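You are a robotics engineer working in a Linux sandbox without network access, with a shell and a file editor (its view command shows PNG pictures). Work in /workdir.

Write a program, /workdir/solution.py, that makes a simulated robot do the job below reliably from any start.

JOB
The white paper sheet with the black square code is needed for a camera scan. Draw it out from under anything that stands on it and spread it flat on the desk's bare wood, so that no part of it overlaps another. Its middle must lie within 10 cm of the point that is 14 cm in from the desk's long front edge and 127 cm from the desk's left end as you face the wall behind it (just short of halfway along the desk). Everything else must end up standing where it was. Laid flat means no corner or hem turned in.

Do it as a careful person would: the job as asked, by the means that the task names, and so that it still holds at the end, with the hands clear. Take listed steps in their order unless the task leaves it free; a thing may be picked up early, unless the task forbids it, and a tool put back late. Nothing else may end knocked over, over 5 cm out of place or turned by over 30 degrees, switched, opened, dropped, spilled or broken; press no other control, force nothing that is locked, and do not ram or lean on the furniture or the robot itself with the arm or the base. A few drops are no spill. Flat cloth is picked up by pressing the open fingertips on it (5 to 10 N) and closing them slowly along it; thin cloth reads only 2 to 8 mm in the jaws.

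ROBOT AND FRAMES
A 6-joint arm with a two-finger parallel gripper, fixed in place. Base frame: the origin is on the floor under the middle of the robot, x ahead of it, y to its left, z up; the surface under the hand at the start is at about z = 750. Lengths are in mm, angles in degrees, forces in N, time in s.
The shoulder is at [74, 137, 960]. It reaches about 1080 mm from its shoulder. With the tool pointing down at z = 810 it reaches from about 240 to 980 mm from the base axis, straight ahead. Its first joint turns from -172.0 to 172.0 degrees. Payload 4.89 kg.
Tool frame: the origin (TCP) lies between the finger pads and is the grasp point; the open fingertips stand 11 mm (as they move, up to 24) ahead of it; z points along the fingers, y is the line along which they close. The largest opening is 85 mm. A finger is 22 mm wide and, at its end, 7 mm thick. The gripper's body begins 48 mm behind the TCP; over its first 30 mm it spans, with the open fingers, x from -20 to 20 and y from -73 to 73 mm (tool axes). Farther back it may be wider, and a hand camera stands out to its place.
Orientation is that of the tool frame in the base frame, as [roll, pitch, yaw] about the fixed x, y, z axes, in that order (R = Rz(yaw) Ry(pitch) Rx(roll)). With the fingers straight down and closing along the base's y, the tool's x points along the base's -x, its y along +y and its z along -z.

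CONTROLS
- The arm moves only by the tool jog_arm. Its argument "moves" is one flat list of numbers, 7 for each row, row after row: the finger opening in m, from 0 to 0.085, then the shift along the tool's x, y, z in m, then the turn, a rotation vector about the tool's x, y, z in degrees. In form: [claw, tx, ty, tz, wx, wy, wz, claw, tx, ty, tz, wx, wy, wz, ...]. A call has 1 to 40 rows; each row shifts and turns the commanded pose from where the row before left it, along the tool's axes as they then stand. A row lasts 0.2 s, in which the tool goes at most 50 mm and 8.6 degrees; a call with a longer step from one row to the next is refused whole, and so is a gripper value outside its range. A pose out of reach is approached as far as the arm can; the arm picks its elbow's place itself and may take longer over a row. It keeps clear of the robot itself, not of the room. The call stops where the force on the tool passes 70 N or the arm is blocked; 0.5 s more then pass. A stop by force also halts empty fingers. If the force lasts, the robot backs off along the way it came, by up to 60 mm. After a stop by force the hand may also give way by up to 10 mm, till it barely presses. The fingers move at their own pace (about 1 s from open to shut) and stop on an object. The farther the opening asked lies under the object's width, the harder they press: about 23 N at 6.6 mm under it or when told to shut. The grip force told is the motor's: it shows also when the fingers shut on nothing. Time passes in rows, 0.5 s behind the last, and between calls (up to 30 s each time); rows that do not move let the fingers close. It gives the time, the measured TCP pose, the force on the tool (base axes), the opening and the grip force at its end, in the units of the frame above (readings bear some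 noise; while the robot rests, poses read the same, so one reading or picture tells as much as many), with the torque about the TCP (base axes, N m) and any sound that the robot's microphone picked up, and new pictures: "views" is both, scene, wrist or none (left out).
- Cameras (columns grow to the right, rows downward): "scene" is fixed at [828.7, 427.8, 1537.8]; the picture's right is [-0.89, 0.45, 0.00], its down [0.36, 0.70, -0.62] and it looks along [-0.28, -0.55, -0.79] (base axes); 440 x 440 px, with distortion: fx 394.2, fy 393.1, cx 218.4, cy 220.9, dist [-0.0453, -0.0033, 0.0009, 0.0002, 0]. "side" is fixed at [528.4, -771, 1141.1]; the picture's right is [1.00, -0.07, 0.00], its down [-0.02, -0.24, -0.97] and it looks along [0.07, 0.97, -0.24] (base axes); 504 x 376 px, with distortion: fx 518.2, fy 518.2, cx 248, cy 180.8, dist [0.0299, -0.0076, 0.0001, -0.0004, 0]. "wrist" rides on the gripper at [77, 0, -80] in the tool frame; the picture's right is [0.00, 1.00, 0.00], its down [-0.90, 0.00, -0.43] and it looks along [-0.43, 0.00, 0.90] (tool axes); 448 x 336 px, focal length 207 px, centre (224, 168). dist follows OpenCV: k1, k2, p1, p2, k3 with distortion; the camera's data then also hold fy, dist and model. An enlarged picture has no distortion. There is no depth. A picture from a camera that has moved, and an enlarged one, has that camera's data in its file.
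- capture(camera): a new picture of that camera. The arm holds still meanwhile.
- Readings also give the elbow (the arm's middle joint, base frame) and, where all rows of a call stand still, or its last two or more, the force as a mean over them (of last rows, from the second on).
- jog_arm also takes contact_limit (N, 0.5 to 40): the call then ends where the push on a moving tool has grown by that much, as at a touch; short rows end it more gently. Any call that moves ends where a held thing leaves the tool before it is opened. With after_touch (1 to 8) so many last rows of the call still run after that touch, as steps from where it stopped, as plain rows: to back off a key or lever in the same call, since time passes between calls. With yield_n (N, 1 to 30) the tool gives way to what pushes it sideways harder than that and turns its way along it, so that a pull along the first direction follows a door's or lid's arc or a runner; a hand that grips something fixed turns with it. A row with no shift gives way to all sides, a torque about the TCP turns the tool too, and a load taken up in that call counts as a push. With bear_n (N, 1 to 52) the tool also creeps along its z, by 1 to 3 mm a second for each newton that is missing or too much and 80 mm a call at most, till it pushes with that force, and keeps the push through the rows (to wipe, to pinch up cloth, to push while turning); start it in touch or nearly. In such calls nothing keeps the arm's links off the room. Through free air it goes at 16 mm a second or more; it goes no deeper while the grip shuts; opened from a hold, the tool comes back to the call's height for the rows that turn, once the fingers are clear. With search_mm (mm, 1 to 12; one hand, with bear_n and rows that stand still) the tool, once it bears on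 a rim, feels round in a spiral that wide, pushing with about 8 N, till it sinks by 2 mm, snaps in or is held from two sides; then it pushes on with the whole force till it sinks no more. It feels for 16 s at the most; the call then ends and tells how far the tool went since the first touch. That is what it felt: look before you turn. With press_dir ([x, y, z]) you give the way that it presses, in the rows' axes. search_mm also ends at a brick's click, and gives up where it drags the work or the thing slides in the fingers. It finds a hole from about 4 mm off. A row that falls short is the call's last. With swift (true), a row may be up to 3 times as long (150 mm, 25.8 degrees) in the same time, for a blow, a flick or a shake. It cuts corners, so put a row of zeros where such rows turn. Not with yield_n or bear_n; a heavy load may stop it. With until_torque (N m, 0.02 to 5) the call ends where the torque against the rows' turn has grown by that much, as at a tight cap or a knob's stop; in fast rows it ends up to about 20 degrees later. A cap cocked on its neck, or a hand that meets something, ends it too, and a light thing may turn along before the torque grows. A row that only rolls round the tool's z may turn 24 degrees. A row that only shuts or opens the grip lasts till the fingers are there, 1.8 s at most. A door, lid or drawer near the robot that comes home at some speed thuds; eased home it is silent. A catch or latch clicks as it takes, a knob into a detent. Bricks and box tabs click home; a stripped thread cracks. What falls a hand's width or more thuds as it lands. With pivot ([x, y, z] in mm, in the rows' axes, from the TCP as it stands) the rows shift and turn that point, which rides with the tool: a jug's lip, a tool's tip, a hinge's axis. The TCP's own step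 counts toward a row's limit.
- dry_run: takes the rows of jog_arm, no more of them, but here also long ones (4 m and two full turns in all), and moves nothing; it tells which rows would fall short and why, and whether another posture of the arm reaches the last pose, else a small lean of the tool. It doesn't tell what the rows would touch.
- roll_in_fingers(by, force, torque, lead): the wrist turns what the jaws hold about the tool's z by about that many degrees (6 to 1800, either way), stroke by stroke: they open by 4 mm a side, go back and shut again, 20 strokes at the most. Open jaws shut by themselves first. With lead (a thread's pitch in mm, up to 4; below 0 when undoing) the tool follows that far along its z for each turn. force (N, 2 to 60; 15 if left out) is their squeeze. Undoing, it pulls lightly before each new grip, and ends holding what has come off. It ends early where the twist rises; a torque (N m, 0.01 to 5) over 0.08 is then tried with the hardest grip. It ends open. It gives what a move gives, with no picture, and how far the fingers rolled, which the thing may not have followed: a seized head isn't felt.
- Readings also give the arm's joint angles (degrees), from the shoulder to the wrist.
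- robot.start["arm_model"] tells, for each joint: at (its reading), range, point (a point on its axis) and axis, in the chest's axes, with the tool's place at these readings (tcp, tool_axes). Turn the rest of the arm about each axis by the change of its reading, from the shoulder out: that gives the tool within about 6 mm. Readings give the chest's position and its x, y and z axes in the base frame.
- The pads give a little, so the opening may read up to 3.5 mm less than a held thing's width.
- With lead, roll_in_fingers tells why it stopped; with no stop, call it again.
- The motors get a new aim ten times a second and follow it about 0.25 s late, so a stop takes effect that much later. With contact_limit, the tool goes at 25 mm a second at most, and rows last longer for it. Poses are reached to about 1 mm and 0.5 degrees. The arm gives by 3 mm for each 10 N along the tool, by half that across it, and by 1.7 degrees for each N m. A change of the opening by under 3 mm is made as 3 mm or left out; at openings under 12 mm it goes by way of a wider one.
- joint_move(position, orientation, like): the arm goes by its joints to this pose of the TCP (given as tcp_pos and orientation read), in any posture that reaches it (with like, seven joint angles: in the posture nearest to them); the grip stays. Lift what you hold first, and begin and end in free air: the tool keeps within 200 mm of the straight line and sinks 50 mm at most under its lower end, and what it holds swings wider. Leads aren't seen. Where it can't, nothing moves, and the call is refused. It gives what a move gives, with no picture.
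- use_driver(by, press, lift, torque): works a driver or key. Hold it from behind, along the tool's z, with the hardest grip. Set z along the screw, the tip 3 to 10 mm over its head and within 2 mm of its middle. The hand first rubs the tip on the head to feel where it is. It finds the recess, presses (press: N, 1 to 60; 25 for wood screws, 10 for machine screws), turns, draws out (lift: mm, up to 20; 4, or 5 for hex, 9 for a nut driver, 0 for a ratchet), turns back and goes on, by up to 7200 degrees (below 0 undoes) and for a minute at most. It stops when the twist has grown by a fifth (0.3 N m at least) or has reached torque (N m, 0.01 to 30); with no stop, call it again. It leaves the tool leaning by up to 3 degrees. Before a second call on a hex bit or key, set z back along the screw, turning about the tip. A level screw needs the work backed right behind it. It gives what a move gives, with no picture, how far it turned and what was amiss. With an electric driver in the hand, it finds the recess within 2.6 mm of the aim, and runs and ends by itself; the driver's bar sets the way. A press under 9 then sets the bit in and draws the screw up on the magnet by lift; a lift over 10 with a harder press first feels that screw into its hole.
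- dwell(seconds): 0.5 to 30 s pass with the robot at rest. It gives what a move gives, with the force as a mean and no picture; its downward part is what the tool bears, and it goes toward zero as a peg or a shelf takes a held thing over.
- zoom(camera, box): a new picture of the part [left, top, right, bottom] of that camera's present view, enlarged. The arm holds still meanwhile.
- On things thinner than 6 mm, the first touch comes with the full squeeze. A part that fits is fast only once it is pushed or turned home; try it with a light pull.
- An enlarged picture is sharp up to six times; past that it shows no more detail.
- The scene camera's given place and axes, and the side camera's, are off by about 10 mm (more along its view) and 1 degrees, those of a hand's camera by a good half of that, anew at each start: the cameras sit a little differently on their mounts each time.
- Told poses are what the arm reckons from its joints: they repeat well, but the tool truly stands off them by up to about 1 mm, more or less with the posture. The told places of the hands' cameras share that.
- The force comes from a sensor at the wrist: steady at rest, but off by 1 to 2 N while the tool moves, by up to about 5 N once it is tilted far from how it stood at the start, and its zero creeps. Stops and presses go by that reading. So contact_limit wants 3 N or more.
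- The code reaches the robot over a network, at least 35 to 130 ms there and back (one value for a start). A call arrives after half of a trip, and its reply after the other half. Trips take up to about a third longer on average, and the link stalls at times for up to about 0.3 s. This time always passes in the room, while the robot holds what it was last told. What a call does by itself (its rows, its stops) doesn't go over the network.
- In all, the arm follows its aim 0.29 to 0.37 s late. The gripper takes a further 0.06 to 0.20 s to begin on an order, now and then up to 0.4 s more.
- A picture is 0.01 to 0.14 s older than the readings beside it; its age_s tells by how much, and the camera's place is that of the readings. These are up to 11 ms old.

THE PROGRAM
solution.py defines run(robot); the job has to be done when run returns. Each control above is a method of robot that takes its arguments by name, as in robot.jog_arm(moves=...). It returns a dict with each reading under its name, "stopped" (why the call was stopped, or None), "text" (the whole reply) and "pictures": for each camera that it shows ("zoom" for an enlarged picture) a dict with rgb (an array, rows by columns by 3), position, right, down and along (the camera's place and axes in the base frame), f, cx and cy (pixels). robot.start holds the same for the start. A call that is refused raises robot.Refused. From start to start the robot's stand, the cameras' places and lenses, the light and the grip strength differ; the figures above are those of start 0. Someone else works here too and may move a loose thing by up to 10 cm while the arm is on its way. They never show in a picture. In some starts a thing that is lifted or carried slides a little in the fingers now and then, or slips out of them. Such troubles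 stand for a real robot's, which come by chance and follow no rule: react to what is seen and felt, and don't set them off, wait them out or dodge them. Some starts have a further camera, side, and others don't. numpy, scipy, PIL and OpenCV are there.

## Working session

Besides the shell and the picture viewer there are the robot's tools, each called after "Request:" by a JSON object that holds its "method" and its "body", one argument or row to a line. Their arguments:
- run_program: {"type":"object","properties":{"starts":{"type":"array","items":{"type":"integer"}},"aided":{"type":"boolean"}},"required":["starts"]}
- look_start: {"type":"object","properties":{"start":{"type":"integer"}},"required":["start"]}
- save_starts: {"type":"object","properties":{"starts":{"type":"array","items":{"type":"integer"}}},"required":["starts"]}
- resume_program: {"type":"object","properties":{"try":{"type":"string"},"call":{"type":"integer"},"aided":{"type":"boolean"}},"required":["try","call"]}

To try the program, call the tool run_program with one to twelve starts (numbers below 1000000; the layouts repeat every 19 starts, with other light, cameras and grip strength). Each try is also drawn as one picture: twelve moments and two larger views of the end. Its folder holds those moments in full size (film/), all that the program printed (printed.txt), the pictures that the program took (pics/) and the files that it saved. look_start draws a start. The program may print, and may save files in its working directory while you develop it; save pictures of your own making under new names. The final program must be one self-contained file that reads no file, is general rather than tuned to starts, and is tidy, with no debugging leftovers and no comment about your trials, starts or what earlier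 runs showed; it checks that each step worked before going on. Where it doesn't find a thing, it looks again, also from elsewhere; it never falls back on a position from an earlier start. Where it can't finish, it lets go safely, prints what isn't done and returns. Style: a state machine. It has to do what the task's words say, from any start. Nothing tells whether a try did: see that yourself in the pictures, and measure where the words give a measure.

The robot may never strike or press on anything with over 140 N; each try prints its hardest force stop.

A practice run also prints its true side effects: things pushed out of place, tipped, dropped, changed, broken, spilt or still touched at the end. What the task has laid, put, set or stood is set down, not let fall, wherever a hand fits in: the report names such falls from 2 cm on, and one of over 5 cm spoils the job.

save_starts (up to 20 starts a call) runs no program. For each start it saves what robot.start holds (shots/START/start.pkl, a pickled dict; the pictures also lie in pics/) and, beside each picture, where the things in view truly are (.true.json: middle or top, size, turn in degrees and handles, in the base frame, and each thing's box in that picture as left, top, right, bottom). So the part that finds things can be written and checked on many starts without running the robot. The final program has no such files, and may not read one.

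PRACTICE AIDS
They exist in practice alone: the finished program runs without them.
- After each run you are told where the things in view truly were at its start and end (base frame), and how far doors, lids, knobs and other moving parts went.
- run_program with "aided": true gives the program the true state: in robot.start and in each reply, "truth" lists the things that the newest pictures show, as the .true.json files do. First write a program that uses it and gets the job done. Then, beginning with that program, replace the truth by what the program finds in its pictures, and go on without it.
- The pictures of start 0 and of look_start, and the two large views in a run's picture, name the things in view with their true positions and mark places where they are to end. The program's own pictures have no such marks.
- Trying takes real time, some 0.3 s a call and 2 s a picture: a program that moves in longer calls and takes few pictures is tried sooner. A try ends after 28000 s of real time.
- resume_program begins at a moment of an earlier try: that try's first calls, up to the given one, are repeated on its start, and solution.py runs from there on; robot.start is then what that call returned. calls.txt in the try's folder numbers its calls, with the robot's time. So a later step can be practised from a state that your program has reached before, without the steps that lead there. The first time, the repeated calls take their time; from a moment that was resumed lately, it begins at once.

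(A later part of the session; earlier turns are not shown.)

View /workdir/pics/t.png

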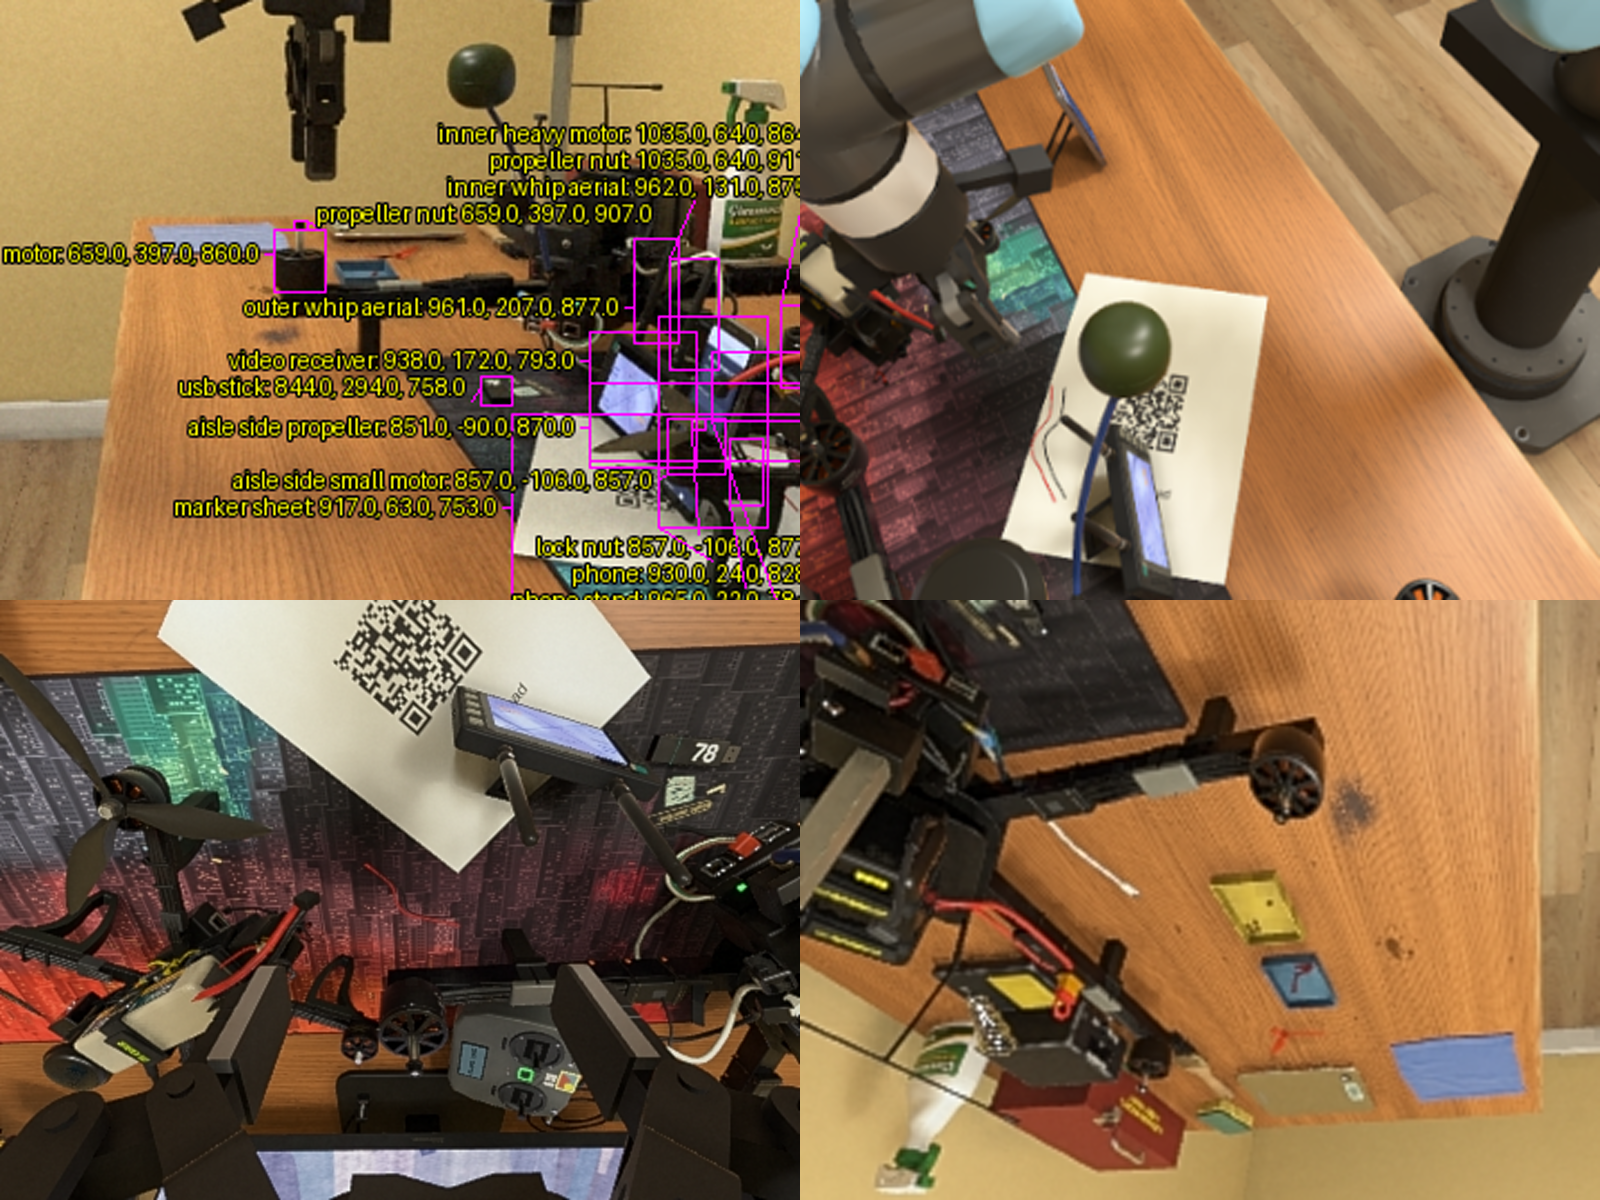

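```bash
cd /workdir && ls && ls runs && wc -l src/*.py && cat src/00_head.py src/10_geometry.py src/20_view.py
```

```text
body.py
cal19.pkl
cal19b.pkl
cs.py
dev.py
exp.py
last.sh
lib.py
mk.sh
mont.py
pics
runs
shots
solution.py
src
start0
t1.py
t10.py
t2.py
t3.py
t4.py
t5.py
t6.py
t7.py
t8.py
t9.py
tile.py
tri.py
002_start1
003_start0
004_start10
004_start5
004_start7
004_start8
005_start0
006_start0
007_start0
008_start0
009_start0
010_start0
011_start0
012_start0
013_start0
014_start0
015_start0
016_start0
017_start0
018_start0
019_start0
019_start1
019_start11
019_start12
019_start13
019_start15
019_start18
019_start2
019_start3
019_start4
019_start6
019_start9
020_start0
021_start0
    7 src/00_head.py
   50 src/10_geometry.py
  124 src/20_view.py
   61 src/30_sheet.py
   80 src/40_panels.py
  322 total
import numpy as np
import cv2
from scipy.optimize import least_squares
from scipy.spatial.transform import Rotation

SHEET_HALF = np.array([105.0, 148.5])

# ------------------------------------------------------------------ geometry

def turn(axis, degrees):
    return Rotation.from_euler(axis, degrees, degrees=True).as_matrix()


def attitude(yaw=0.0, lean=0.0, roll=0.0):
    """Tool axes: fingers down, leaned forward by lean, then turned about the vertical by yaw."""
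    return turn('z', yaw) @ turn('y', -lean) @ np.diag([-1.0, 1.0, -1.0]) @ turn('z', roll)


def wrap(degrees, period=360.0):
    return (degrees + period / 2) % period - period / 2


def place(pose, points):
    """Points in the frame of a flat pose (x, y, yaw), as seen in the base frame."""
    return np.asarray(points, float) @ turn('z', pose[2])[:2, :2].T + pose[:2]


def unplace(pose, points):
    """Points of the base frame, as seen in the frame of a flat pose."""
    return (np.asarray(points, float) - pose[:2]) @ turn('z', pose[2])[:2, :2]


def carried(before, after, pose):
    """Where a pose ends up when it rides on something that goes from before to after."""
    return np.r_[place(after, unplace(before, pose[:2])), pose[2] + after[2] - before[2]]


def apart(a, b):
    """Distance and angle between two flat poses."""
    return np.linalg.norm(a[:2] - b[:2]), abs(wrap(a[2] - b[2]))


def at_height(points, z):
    points = np.asarray(points, float)
    return np.concatenate([points, np.full(points.shape[:-1] + (1,), z)], -1)


def fit_line(along, across, tolerance):
    """Slope, offset and support of the line across = slope * along + offset that most points keep to."""
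    first, second = np.triu_indices(len(along), max(1, len(along) // 5))
    slopes = (across[second] - across[first]) / (along[second] - along[first])
    offsets = across[first] - slopes * along[first]
    near = abs(slopes[:, None] * along + offsets[:, None] - across) < tolerance
    best = near[near.sum(1).argmax()]
    return (*np.polyfit(along[best], across[best], 1), best.sum())


# ------------------------------------------------------------------ pictures

class View:
    """A picture of the hand camera; mount is the shift and turn from its told to its true pose."""

    def __init__(self, picture, mount):
        self.rgb = picture['rgb'].astype(np.float32)
        self.told_eye = np.array(picture['position'], float)
        self.told_axes = np.c_[picture['right'], picture['down'], picture['along']]
        self.focal = np.array([picture['f'], picture.get('fy', picture['f'])])
        self.centre = np.array([picture['cx'], picture['cy']]) - 0.5
        self.remount(mount)

    def remount(self, mount):
        self.eye = self.told_eye + self.told_axes @ mount[:3]
        self.axes = self.told_axes @ Rotation.from_rotvec(mount[3:6], degrees=True).as_matrix()

    def pixels(self, points):
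        local = (np.asarray(points, float) - self.eye) @ self.axes
        return self.centre + self.focal * local[..., :2] / np.maximum(local[..., 2:], 1.0)

    def on_plane(self, pixels, z):
        rays = at_height((pixels - self.centre) / self.focal, 1.0) @ self.axes.T
        return (self.eye + rays * (z - self.eye[2]) / rays[..., 2:])[..., :2]

    def shows(self, points):
        uv = self.pixels(points)
        return ((uv > 1) & (uv < np.array(self.rgb.shape[1::-1]) - 2)).all(-1)

    def sample(self, points, image=None):
        """The picture (or an image made from it) at these points in space."""
        return read(self.rgb if image is None else image, self.pixels(points))


def read(image, uv):
    """Interpolated values of an image at pixel positions of any shape."""
    count = uv.size // 2
    rows = np.resize(uv.astype(np.float32), (count // 1024 + 1, 1024, 2))
    values = cv2.remap(image, rows, None, cv2.INTER_LINEAR, borderMode=cv2.BORDER_REPLICATE)
    return values.reshape(-1, *image.shape[2:])[:count].reshape(uv.shape[:-1] + image.shape[2:])


def grid(middle, half_x, half_y, step):
    """Flat points around middle; x grows down the rows and y along the columns."""
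    xs = np.arange(-half_x, half_x + step / 2, step) + middle[0]
    ys = np.arange(-half_y, half_y + step / 2, step) + middle[1]
    return np.stack(np.meshgrid(xs, ys, indexing='ij'), -1)


def blur(image, sigma):
    return cv2.GaussianBlur(image, (0, 0), sigma)


def redness(rgb):
    return np.log((rgb[..., 0] + 5) / (rgb[..., 1] + 5))


def whiteness(rgb):
    return np.log(rgb.min(-1) + 20)


def peak(profiles):
    """Sub-sample place and height of the highest value along the last axis."""
    index = profiles[..., 1:-1].argmax(-1)[..., None] + 1
    left, top, right = (np.take_along_axis(profiles, index + k, -1)[..., 0] for k in (-1, 0, 1))
    nudge = 0.5 * (right - left) / np.maximum(2 * top - left - right, 1e-9)
    return index[..., 0] + np.clip(nudge, -1, 1), top


# ------------------------------------------------------------------ camera calibration

def match_ground(views, middle, z, reach):
    """Pixel pairs that show the same spot of the mat or the sheet in two of the views."""
    half = 10
    spots = at_height(grid(middle, 150, 220, 1.0), z)
    tops, usable = [], []
    for view in views:
        rgb = view.sample(spots)
        wood = (redness(blur(rgb, 2)) > 0.25) & (rgb[..., 1] > 1.2 * rgb[..., 2])
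        tops.append(blur(np.log(rgb.mean(-1) + 30), 1.0))
        usable.append(cv2.erode((view.shows(spots) & ~wood).astype(np.uint8), np.ones((2 * half + 1,) * 2)))
    matches = []
    for a, b in zip(*np.triu_indices(len(views), 1)):
        mask = usable[a] & usable[b]
        edge = half + reach
        mask[:edge], mask[-edge:], mask[:, :edge], mask[:, -edge:] = 0, 0, 0, 0
        corners = cv2.goodFeaturesToTrack(tops[a], 250, 0.003, 9, mask=mask, blockSize=7)
        here, there = [], []
        for c, r in [] if corners is None else corners[:, 0].astype(int):
            scores = cv2.matchTemplate(tops[b][r - edge:r + edge + 1, c - edge:c + edge + 1],
                                       tops[a][r - half:r + half + 1, c - half:c + half + 1],
                                       cv2.TM_CCOEFF_NORMED)
            row, column = np.unravel_index(scores.argmax(), scores.shape)
            if scores[row, column] > 0.85 and 0 < min(row, column) and max(row, column) < 2 * reach:
                here.append(spots[r, c])
                there.append(spots[r, c] + [peak(scores[:, column])[0] - reach, peak(scores[row])[0] - reach, 0])
        if here:
            matches.append((views[a], views[a].pixels(here), views[b], views[b].pixels(there)))
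    return matches


def calibrate(views, middle, z):
    """The camera's mounting error and the mat's height that make the views agree, or None."""
    def misfit(values):
        for view in views:
            view.remount(values)
        return np.concatenate([a.on_plane(here, values[6]) - b.on_plane(there, values[6])
                               for a, here, b, there in matches])

    values = np.r_[np.zeros(6), z]
    for view in views:
        view.remount(values)
    for reach, scale in ((24, 4.0), (8, 1.0), (4, 0.5)):
        matches = match_ground(views, middle, values[6], reach)
        if len(matches) < len(views):
            return None
        values = least_squares(lambda v: np.r_[misfit(v).ravel(), v[:3] / 10, v[3:6]],
                               values, loss='cauchy', f_scale=scale).x
        errors = np.linalg.norm(misfit(values), axis=1)
    if (errors < 1.5).sum() < 80 or np.median(errors) > 1.5:
        return None
    return values[:6], values[6]
```

```bash
cd /workdir && cat src/30_sheet.py src/40_panels.py && cat dev.py && cat lib.py exp.py body.py
```

```text
# ------------------------------------------------------------------ the sheet and the desk

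def outline(half_x, half_y, step):
    """Points on the border of a rectangle, their outward normals and the number of their side."""
    points, normals, sides = [], [], []
    for side, normal in enumerate(np.array([[-1.0, 0], [0, -1], [1, 0], [0, 1]])):
        length = abs(normal @ [half_y, half_x]) - step / 2
        along = np.linspace(-length, length, int(2 * length / step) + 1)[:, None] * normal[::-1]
        points.append(normal * [half_x, half_y] + along)
        normals.append(np.tile(normal, (len(along), 1)))
        sides.append(np.full(len(along), side))
    return np.concatenate(points), np.concatenate(normals), np.concatenate(sides)


def sheet_corners(pose):
    return place(pose, SHEET_HALF * [[-1, 1], [-1, -1], [1, -1], [1, 1]])


def find_sheet(view, middle, reach, z):
    """Pose of the sheet within reach of middle and the share of each edge that is seen, or None."""
    step = 5.0
    white = blur(whiteness(view.rgb), 0.8)
    window = grid((0, 0), 195, 195, step)
    spots = at_height(grid(middle, reach + 195, reach + 195, step), z)
    top = view.sample(spots, white)
    low, high = np.percentile(white, [50, 99])
    top = (np.clip((top - low) / max(high - low, 0.5), 0, 0.8) * view.shows(spots)).astype(np.float32)
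    best = (-np.inf,)
    for yaw in range(-90, 90, 3):
        depth = (SHEET_HALF - abs(unplace(np.array([0, 0, yaw]), window))).min(-1)
        shape = np.where(depth > 0, np.where(depth < 25, 1.0, 0.3), -1.0 * (depth > -20))
        scores = cv2.matchTemplate(top, shape.astype(np.float32), cv2.TM_CCORR)
        row, column = np.unravel_index(scores.argmax(), scores.shape)
        if scores[row, column] > best[0]:
            best = scores[row, column], np.r_[middle[0] - reach + row * step, middle[1] - reach + column * step, yaw]
    pose = best[1]
    points, normals, sides = outline(*SHEET_HALF, 5.0)
    for span in (20.0, 8.0, 4.0):
        offsets = np.linspace(-span, span, 33)
        probes = at_height(place(pose, points[:, None] + normals[:, None] * offsets[:, None]), z)
        out = at_height(place(np.r_[0, 0, pose[2]], normals), 0)[:, None] * 2.0
        index, fall = peak(view.sample(probes - out, white) - view.sample(probes + out, white))
        seen = (fall > 0.15) & view.shows(probes).all(1)
        if seen.sum() < 40:
            return None
        edge = place(pose, points + normals * np.interp(index, np.arange(33), offsets)[:, None])

        def misfit(trial):
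            return ((unplace(trial, edge) - points) * normals).sum(1)
        pose = least_squares(lambda trial: misfit(trial)[seen], pose, loss='cauchy', f_scale=span / 6).x
    good = seen & (abs(misfit(pose)) < 3.0)
    shares = np.array([good[sides == side].mean() for side in range(4)])
    code = view.sample(at_height(place(pose, grid((0, 0), 34, 34, 2)), z), white)
    paper = view.sample(at_height(place(pose, (points - 10 * normals)[good]), z), white)
    if good.mean() < 0.35 or min(shares[::2].max(), shares[1::2].max()) < 0.3:
        return None
    if (code < np.median(paper) - 0.3).mean() < 0.15:
        return None
    return pose, shares


# ------------------------------------------------------------------ the phone and the receiver

class Panel:
    """A device that leans back on its stand; its pose is that of its middle, yaw 0 facing the robot.

    lit lists the rectangles (left-right middle, up-down middle, half width, half height, brightness)
    of its face that shine, each drawn over the ones before; the first is the whole screen.
    """

    def __init__(self, name, size, tilt, lit):
        self.name, self.size, self.tilt, self.lit = name, np.array(size, float), tilt, lit
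        self.axes = turn('y', 90 - tilt)
        self.middle_height = abs(self.axes[2]) @ self.size / 2

    def offsets(self, yaw, spots):
        """From the device's middle to spots (left, up) of its face."""
        local = np.insert(np.asarray(spots, float), 0, -self.size[0] / 2, axis=-1)
        return local @ (turn('z', yaw) @ self.axes).T

    def points(self, pose, z, spots):
        return np.r_[pose[:2], z + self.middle_height] + self.offsets(pose[2], spots)

    def brightness(self, spots):
        values = np.zeros(len(spots))
        for left, up, half_width, half_height, value in self.lit:
            values[(abs(spots - [left, up]) < [half_width, half_height]).all(1)] = value
        return values

    def borders(self, step):
        """Spots on the borders of the lit rectangles and the directions in which it gets darker."""
        parts = [outline(*lit[2:4], step) for lit in self.lit]
        spots = np.concatenate([part[0] + lit[:2] for part, lit in zip(parts, self.lit)])
        return spots, np.concatenate([part[1] for part in parts])


PHONE = Panel('phone', (8, 72, 152), 77, [(0, 0.5, 32.5, 67, 0.55), (0, 59.75, 32.5, 7.75, 1.0)])
RECEIVER = Panel('receiver', (15, 141, 79), 73, [(0.5, -3.5, 48, 28, 1.0)])


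def find_panel(view, panel, middle, reach, z):
    """Pose of a device that stands on height z within reach of middle, or None."""
    red, _, blue = np.moveaxis(blur(view.rgb, 0.8), -1, 0)
    glow = blue + 2 * np.maximum(blue - red, 0)
    border, normals = panel.borders(12.0)
    spots = np.concatenate([border + 2.2 * normals, border - 4 * normals,
                            grid(panel.lit[0][:2], *np.array(panel.lit[0][2:4]) - 10, 16).reshape(-1, 2)])
    pattern = panel.brightness(spots)
    pattern = (pattern - pattern.mean()) / np.linalg.norm(pattern - pattern.mean())
    middles = at_height(grid(middle, reach, reach, 3.0).reshape(-1, 2), z + panel.middle_height)
    best = (-np.inf,)
    for yaw in range(-48, 49, 8):
        values = view.sample(middles[:, None] + panel.offsets(yaw, spots), glow)
        scores = values @ pattern / np.sqrt(len(spots) * (values.var(1) + 400))
        if scores.max() > best[0]:
            best = scores.max(), np.r_[middles[scores.argmax(), :2], yaw]
    fit = np.r_[best[1], 0.0]
    border, normals = panel.borders(3.0)
    for span in (6.0, 4.0, 2.5, 2.5):
        steps = np.linspace(-span, span, 25)
        probes = border[:, None] + normals[:, None] * steps[:, None]
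        inner, outer = (view.sample(panel.points(fit, z, probes + side * normals[:, None]), glow)
                        for side in (-1.2, 1.2))
        index, fall = peak(inner - outer)
        edge = panel.points(fit, z, border + normals * np.interp(index, np.arange(25), steps)[:, None])
        seen = (fall > 12) & view.shows(edge)
        if seen.mean() < 0.5:
            return None

        def misfit(trial):
            axes = turn('z', trial[2]) @ panel.axes
            eye, rays = (view.eye - panel.points(trial, z, (0, 0))) @ axes, (edge - view.eye) @ axes
            return (((eye - rays * eye[0] / rays[:, :1])[:, 1:] - border) * normals).sum(1) - trial[3]
        fit = least_squares(lambda trial: misfit(trial)[seen], fit, loss='cauchy', f_scale=span / 4).x
    colours = view.sample(panel.points(fit, z, spots))
    screen = np.median(colours[panel.brightness(spots) > 0], axis=0)
    likeness = np.corrcoef(colours[:, 2], pattern)[0, 1]
    support = (seen & (abs(misfit(fit)) < 2.0)).mean()
    if DEBUG: print(f'[{likeness:.2f} {support:.2f} {fit[3]:.1f}]', end='')
    return fit[:3] if likeness > 0.7 and support > 0.6 and screen[2] > 1.05 * screen[0] else None

import glob,pickle,time,sys
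DEBUG=False
exec(''.join(open(f).read() for f in sorted(glob.glob('/workdir/src/[0-5]*.py'))))
def P(run,n): return pickle.load(open(f'/workdir/runs/{run}/{n}.pkl','rb'))
def T(p,name):
    for t in p['truth']:
        if t['name']==name: return t
def sheet_truth(p):
    c=np.array(T(p,'marker sheet')['own_corners'])[:,:2]; d=c[3]-c[0]+c[2]-c[1]; e=c[0]-c[1]+c[3]-c[2]
    return np.r_[c.mean(0), np.degrees(np.arctan2(e[1],e[0]))-90]
S19=[0,1,2,3,4,6,9,11,12,13,15,18]
np.set_printoptions(precision=1,suppress=True,linewidth=200)
import numpy as np, cv2, pickle
from scipy.spatial.transform import Rotation as Rot
def Rm(r): return Rot.from_euler('xyz', r, degrees=True).as_matrix()
DOWN = np.diag([-1.0, 1.0, -1.0])
def rz(a): return Rot.from_euler('z', a, degrees=True).as_matrix()
def ry(a): return Rot.from_euler('y', a, degrees=True).as_matrix()
def rx(a): return Rot.from_euler('x', a, degrees=True).as_matrix()
def att(yaw=0, lean=0, roll=0):
    "lean>0: fingers point forward (+x before yaw); roll about tool z"
    return rz(yaw) @ ry(-lean) @ DOWN @ rz(roll)
class Arm:
    def __init__(s, robot):
        s.r = robot; s.last = robot.start; s.claw = min(85, robot.start['opening']); s.n=0
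        s.sync()
    def sync(s):
        s.p = np.array(s.last['tcp_pos'], float); s.R = Rm(s.last['orientation'])
    def rows(s, p, R, step=40, turn=8, claw=None, p0=None, R0=None):
        p0 = s.p if p0 is None else p0; R0 = s.R if R0 is None else R0
        rv = Rot.from_matrix(R0.T @ R).as_rotvec(degrees=True)
        n = int(max(1, np.ceil(np.linalg.norm(p - p0) / step), np.ceil(np.linalg.norm(rv) / turn)))
        out = []; Rc = R0
        for i in range(n):
            out.append([(s.claw if claw is None else claw) / 1000, *(Rc.T @ (p - p0) / n / 1000), *(rv / n)])
            Rc = Rc @ Rot.from_rotvec(rv / n, degrees=True).as_matrix()
        return out
    def jog(s, rows, **k):
        for i in range(0, len(rows), 40):
            s.last = s.r.jog_arm(moves=[float(v) for r in rows[i:i+40] for v in r], **k)
            if s.last['stopped']: print('STOP', s.last['stopped']); break
        s.sync(); return s.last
    def go(s, p, R=None, step=40, turn=8, claw=None, **k):
        if claw is not None: s.claw = claw
        R = s.R if R is None else R
        r = s.jog(s.rows(np.array(p, float), R, step, turn), **k)
        s.log('go')
        return r
    def grip(s, claw, n=1, **k):
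        s.claw = claw
        r = s.jog([[claw/1000,0,0,0,0,0,0]]*n, **k); s.log('grip'); return r
    def log(s, t=''):
        l = s.last; print(t, l['time'], l['tcp_pos'], l['orientation'], 'F', l['contact_force'], 'M', l['moment'], 'op', l['opening'], l['finger_force'])
    def shot(s, name, cam='wrist', box=None):
        if box is None: pic = s.r.capture(camera=cam)['pictures'][cam]
        else: pic = s.r.zoom(camera=cam, box=list(box))['pictures']['zoom']
        pickle.dump(pic, open(name + '.pkl', 'wb'))
        cv2.imwrite(name + '.png', pic['rgb'][:, :, ::-1])
        return pic
    def look(s, eye, at, roll=0):
        "pose with the wrist camera at eye looking at point at"
        a = np.array(at, float) - eye; a /= np.linalg.norm(a)
        right = np.cross([0,0,1.], a); right /= np.linalg.norm(right)
        down = np.cross(a, right)
        C = np.c_[right, down, a] @ rz(roll)
        T = np.c_[[0,1,0],[-0.9027,0,-0.4303],[-0.4303,0,0.9027]]
        R = Rot.from_matrix(C @ T.T).as_matrix()
        return np.array(eye) - R @ [77,0,-80], R
def proj(pic, P):
    d = np.atleast_2d(P) - pic['position']
    z = d @ pic['along']
    return np.c_[pic['cx'] + pic['f'] * (d @ pic['right']) / z, pic['cy'] + pic.get('fy',pic['f']) * (d @ pic['down']) / z]
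def box_at(pic, P, zoom):
    u, v = proj(pic, P)[0]; h, w = pic['rgb'].shape[:2]
    bw, bh = w / zoom, h / zoom
    l = np.clip(u - bw / 2, 0, w - bw); t = np.clip(v - bh / 2, 0, h - bh)
    return [int(l), int(t), int(l + bw), int(t + bh)]
def ray(pic, u, v):
    return pic['along'] + pic['right'] * (u - pic['cx']) / pic['f'] + pic['down'] * (v - pic['cy']) / pic.get('fy', pic['f'])
def on_z(pic, u, v, z):
    d = ray(pic, u, v); return pic['position'] + d * (z - pic['position'][2]) / d[2]
def tru(r, names=('marker sheet', 'phone', 'video receiver', 'phone stand')):
    for t in r.get('truth', []):
        if t['name'] in names: print('   T', t['name'], {k: v for k, v in t.items() if k in ('centre', 'yaw', 'tilt', 'own_corners', 'now', 'lies_open', 'top_z')})
def eul(R): return [float(v) for v in Rot.from_matrix(R).as_euler('xyz', degrees=True)]
def jmove(a, p, R, like):
    a.last = a.r.joint_move(position=[float(v) for v in p], orientation=eul(R), like=like); a.sync(); a.log('jm'); print(a.last['joint angles'], a.last['stopped'])
def sidez(a, name, P, k=2, cam='side'):
    return a.shot(name, cam, box_at(a.r.start['pictures'][cam], np.array(P, float), k))
N=('marker sheet','video receiver','black jumper wire','red jumper wire','phone','aisle side small motor')
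def tr2(r):
    print('     ', [(t['name'][:5], t['centre'], t.get('yaw')) + ((t['tilt'],) if 'tilt' in t else ()) for t in r.get('truth',[]) if t['name'] in N])
def shift(a, ds, **k):
    rows=[[a.claw/1000, *(a.R.T@np.array(d,float)/1000), 0,0,0] for d in ds]
    r=a.jog(rows, **k); a.log('sh'); return r
def sv(n, r, cam='wrist'):
    cv2.imwrite(n+'.png', r['pictures'][cam]['rgb'][...,::-1]); pickle.dump(r['pictures'][cam], open(n+'.pkl','wb'))
def truth_of(r, name):
    for t in r.get('truth', []):
        if t['name'] == name: return t
def keep(a, name, at=None, zoom=1):
    if at is None: r = a.r.capture(camera='wrist'); pic = r['pictures']['wrist']
    else:
        C = a.R @ np.c_[[0,1,0],[-0.9027,0,-0.4303],[-0.4303,0,0.9027]]
        nom = dict(position=a.p + a.R @ [77,0,-80], right=C[:,0], down=C[:,1], along=C[:,2], f=207, cx=224, cy=168, rgb=np.zeros((336,448)))
        r = a.r.zoom(camera='wrist', box=box_at(nom, np.array(at,float), zoom)); pic = r['pictures']['zoom']
    pic = dict(pic); pic['truth'] = r.get('truth', []); pic['tcp'] = a.p; pic['R'] = a.R
    pickle.dump(pic, open(name + '.pkl', 'wb')); cv2.imwrite(name + '.png', pic['rgb'][:, :, ::-1])
    return r
def st(r,a):
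    t=truth_of(r,'marker sheet'); c=np.array(t['own_corners'])[:,:2]; e=c[0]-c[1]+c[3]-c[2]
    th=np.degrees(np.arctan2(e[1],e[0]))-90+22.6; C=c.mean(0)+rz(th)[:2,:2]@[33,102.5]-[950,165]
    print('  e',np.round(a.p+a.R@[11,0,24]),'F',a.last['contact_force'],'C',C.round(),round(th,1),'top',t['top_z'],'L',c[0],'R',c[2],[(t['name'][:5],t['centre'][:2],t.get('yaw')) for t in r['truth'] if t['name'][:5] in('video','black')])
def stroke(a, p, ds, F, R):
    off=R@[11 if R[0,2]>0.1 else 0,0,24]
    a.go(np.array([*p, 770])-off, R, claw=0, step=20)
    a.go(a.p+[0,0,-30], contact_limit=4, step=5)
    k=dict(bear_n=F, press_dir=[float(v) for v in a.R.T@[0,0,-1]])
    a.grip(0, 3, **k)
    for d in ds:
        n=int(np.ceil(np.hypot(*d)/3))
        r = a.jog([[0,*(R.T@[d[0]/n/1000,d[1]/n/1000,0]),0,0,0]]*n, views='wrist', **k); st(r,a)
    a.go(a.p + [0, 0, 30], R)
Arm.log=lambda s,t='':None
def run(robot):
    a = Arm(robot)
    R=att(0,38)
    a.go([680,100,900],R,claw=0); a.go([800,195,810],R)
    stroke(a, [898, 200], [[-25, 3]]*4+[[-15,18]], 20, R)
    a.go([720,90,830],att(0))
    stroke(a, [755, 90], [[-17, 12]]*3, 12, att(0))
    a.go([720, 60, 1000], att(0, -5), claw=85)
    a.go([860, 60, 1000], att(0, -10)); st(keep(a,'p2',[880,75,753],2),a)
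```

View /workdir/start0/pics/000_scene.png

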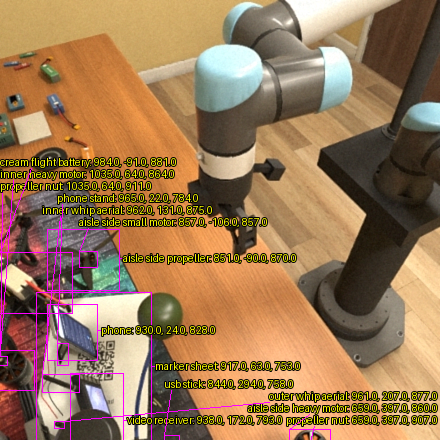

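```bash
cd /workdir && cat tile.py t9.py cs.py; ls runs/021_start0 runs/019_start0 runs/016_start0; cat runs/021_start0/printed.txt; python tile.py /tmp/a.png 3 1.3 runs/019_start0/{s0,s1,s2,c0,c1,c2,c3,f0,f1}.png
```

```text
import sys,cv2,numpy as np
out,cols,scale=sys.argv[1],int(sys.argv[2]),float(sys.argv[3]);fs=sys.argv[4:]
ims=[cv2.resize(cv2.imread(f),None,fx=scale,fy=scale,interpolation=cv2.INTER_CUBIC if scale>1 else cv2.INTER_AREA) for f in fs]
h=max(a.shape[0] for a in ims);w=max(a.shape[1] for a in ims)
M=np.zeros((h*((len(ims)+cols-1)//cols),w*cols,3),np.uint8)
for k,a in enumerate(ims):
    cv2.putText(a,'/'.join(fs[k].split('/')[-1:])[:-4],(3,14),0,0.5,(255,0,255),1)
    M[k//cols*h:k//cols*h+a.shape[0],k%cols*w:k%cols*w+a.shape[1]]=a
cv2.imwrite(out,M);print(M.shape)
from dev import *
cal=pickle.load(open('cal19.pkl','rb'))
def topv(p,mid,hx,hy,step,m,z=753):
    v=View(p,m); g=at_height(grid(mid,hx,hy,step),z); im=(v.sample(g)*v.shows(g)[...,None]).clip(0,255)[::-1,::-1]
    im=(255*(im/255)**0.6).astype(np.uint8).copy()
    for x in range(0,1200,10 if step<0.5 else 50):
        r=int((mid[0]+hx-x)/step)
        if 0<r<im.shape[0]: cv2.line(im,(0,r),(8,r),(0,255,0)); cv2.putText(im,str(x),(10,r+4),0,0.35,(0,255,0))
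    for y in range(-400,400,10 if step<0.5 else 50):
        c=int((mid[1]+hy-y)/step)
        if 0<c<im.shape[1]: cv2.line(im,(c,0),(c,8),(0,255,0)); cv2.putText(im,str(y),(c-12,20),0,0.3,(0,255,0))
    return im
if __name__=='__main__':
  r1=[topv(P('019_start0',n),(890,-105),45,40,0.25,cal[0][0]) for n in ['c0','c1','c2','f0','f1']]
  r2=[topv(P('019_start0',n),(860,260),45,40,0.25,cal[0][0]) for n in ['c0','c1','c3','f0']]+[topv(P('012_start0','p2'),(860,260),45,40,0.25,cal[0][0])]
  cv2.imwrite('pics/t.png',np.vstack([np.hstack(r1),np.hstack(r2)])[...,::-1])
  for n in ['s0','c0','c1','c3','f0']:
    for t in P('019_start0',n)['truth']:
        if 'usb' in t['name'] or 'drone' in t['name']: print({k:v for k,v in t.items() if k!='box'})
from dev import *
S0=np.array([917,62.5,-22.6]); C0=np.array([950,165,0.])
def rect(x0,x1,y0,y1,n=12):
    p,_,_=outline((x1-x0)/2,(y1-y0)/2,2.); return np.r_[p+[(x0+x1)/2,(y0+y1)/2],[[x0,y0],[x0,y1],[x1,y0],[x1,y1]]]
FOOT=rect(875,893,-120,-101); USB=rect(832,853,260,300)
def sd(pose,half,pts):
    q=abs(unplace(pose,pts))-half
    return (np.linalg.norm(np.maximum(q,0),axis=1)+np.minimum(q.max(1),0)).min()
def clear(C):
    S=carried(C0,C,S0); Rr=carried(C0,C,np.array([928,172,1.]))
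    return sd(S,SHEET_HALF,FOOT), sd(S,SHEET_HALF,USB), sd(Rr,np.array([9,70.5]),USB)
if __name__=='__main__':
  print('    ',' '.join('%6d'%d for d in range(0,-141,-10)))
  for th in range(-12,22,3):
    row=[]
    for dx in range(0,-141,-10):
        ys=np.arange(-20,60,1.); c=[min(clear(C0+[dx,y,th])) for y in ys]; i=np.argmax(c); row.append('%2d@%-3d'%(round(c[i]),ys[i]))
    print('%4d'%th,' '.join(row))
runs/016_start0:
calls.txt
film
film.png
p0.pkl
p0.png
p1.pkl
p1.png
p2.pkl
p2.png
p3.pkl
p3.png
p4.pkl
p4.png
p5.pkl
p5.png
p6.pkl
p6.png
p7.pkl
p7.png
pics
printed.txt
solution.py

runs/019_start0:
c0.pkl
c0.png
c1.pkl
c1.png
c2.pkl
c2.png
c3.pkl
c3.png
calls.txt
f0.pkl
f0.png
f1.pkl
f1.png
f2.pkl
f2.png
f3.pkl
f3.png
film
film.png
pics
printed.txt
s0.pkl
s0.png
s1.pkl
s1.png
s2.pkl
s2.png
solution.py

runs/021_start0:
calls.txt
film
film.png
p2.pkl
p2.png
pics
printed.txt
solution.py
STOP stopped in row 6: the force on the tool changed by as much as was asked; the commanded pose now lies on the row's line, as far along as the tool got
  e [880. 200. 753.] F [19.4, -1.6, 19.8] C [-16.   2.] 1.4 top 764.0 L [859. 240.] R [ 948. -112.] [('video', [922.0, 174.0], -88.0), ('black', [993.0, 79.0], None)]
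  e [855. 203. 753.] F [17.3, -2.0, 20.0] C [-42.   5.] 2.2 top 760.0 L [832. 243.] R [ 926. -109.] [('video', [897.0, 177.0], -87.0), ('black', [969.0, 84.0], None)]
  e [828. 206. 753.] F [14.1, 0.2, 20.4] C [-67.  13.] 7.0 top 754.0 L [802. 244.] R [924. -99.] [('video', [872.0, 184.0], -83.0), ('black', [952.0, 96.0], None)]
  e [803. 209. 753.] F [13.4, 0.4, 20.5] C [-89.  20.] 10.6 top 754.0 L [775. 245.] R [919. -88.] [('video', [848.0, 190.0], -79.0), ('black', [935.0, 108.0], None)]
  e [787. 224. 753.] F [11.5, -6.5, 19.9] C [-108.   31.] 6.4 top 756.0 L [761. 262.] R [880. -82.] [('video', [831.0, 201.0], -84.0), ('black', [911.0, 113.0], None)]
STOP stopped in row 6: the force on the tool changed by as much as was asked; the commanded pose now lies on the row's line, as far along as the tool got
  e [730. 100. 750.] F [3.7, -1.7, 11.6] C [-112.   31.] 0.0 top 756.0 L [766. 271.] R [845. -84.] [('video', [828.0, 202.0], -90.0), ('black', [898.0, 106.0], None)]
  e [714. 112. 750.] F [4.1, -2.5, 13.6] C [-117.   30.] -7.0 top 756.0 L [770. 278.] R [806. -84.] [('video', [823.0, 202.0], -97.0), ('black', [882.0, 98.0], None)]
  e [697. 124. 751.] F [4.0, -2.2, 11.5] C [-124.   28.] -13.5 top 754.0 L [772. 283.] R [767. -81.] [('video', [816.0, 202.0], -103.0), ('black', [863.0, 92.0], None)]
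  e [845.  60. 977.] F [-0.9, 0.2, -0.4] C [-125.   28.] -13.6 top 754.0 L [772. 283.] R [766. -81.] [('black', [862.0, 91.0], None), ('video', [816.0, 202.0], -104.0)]
(1311, 1746, 3)
```

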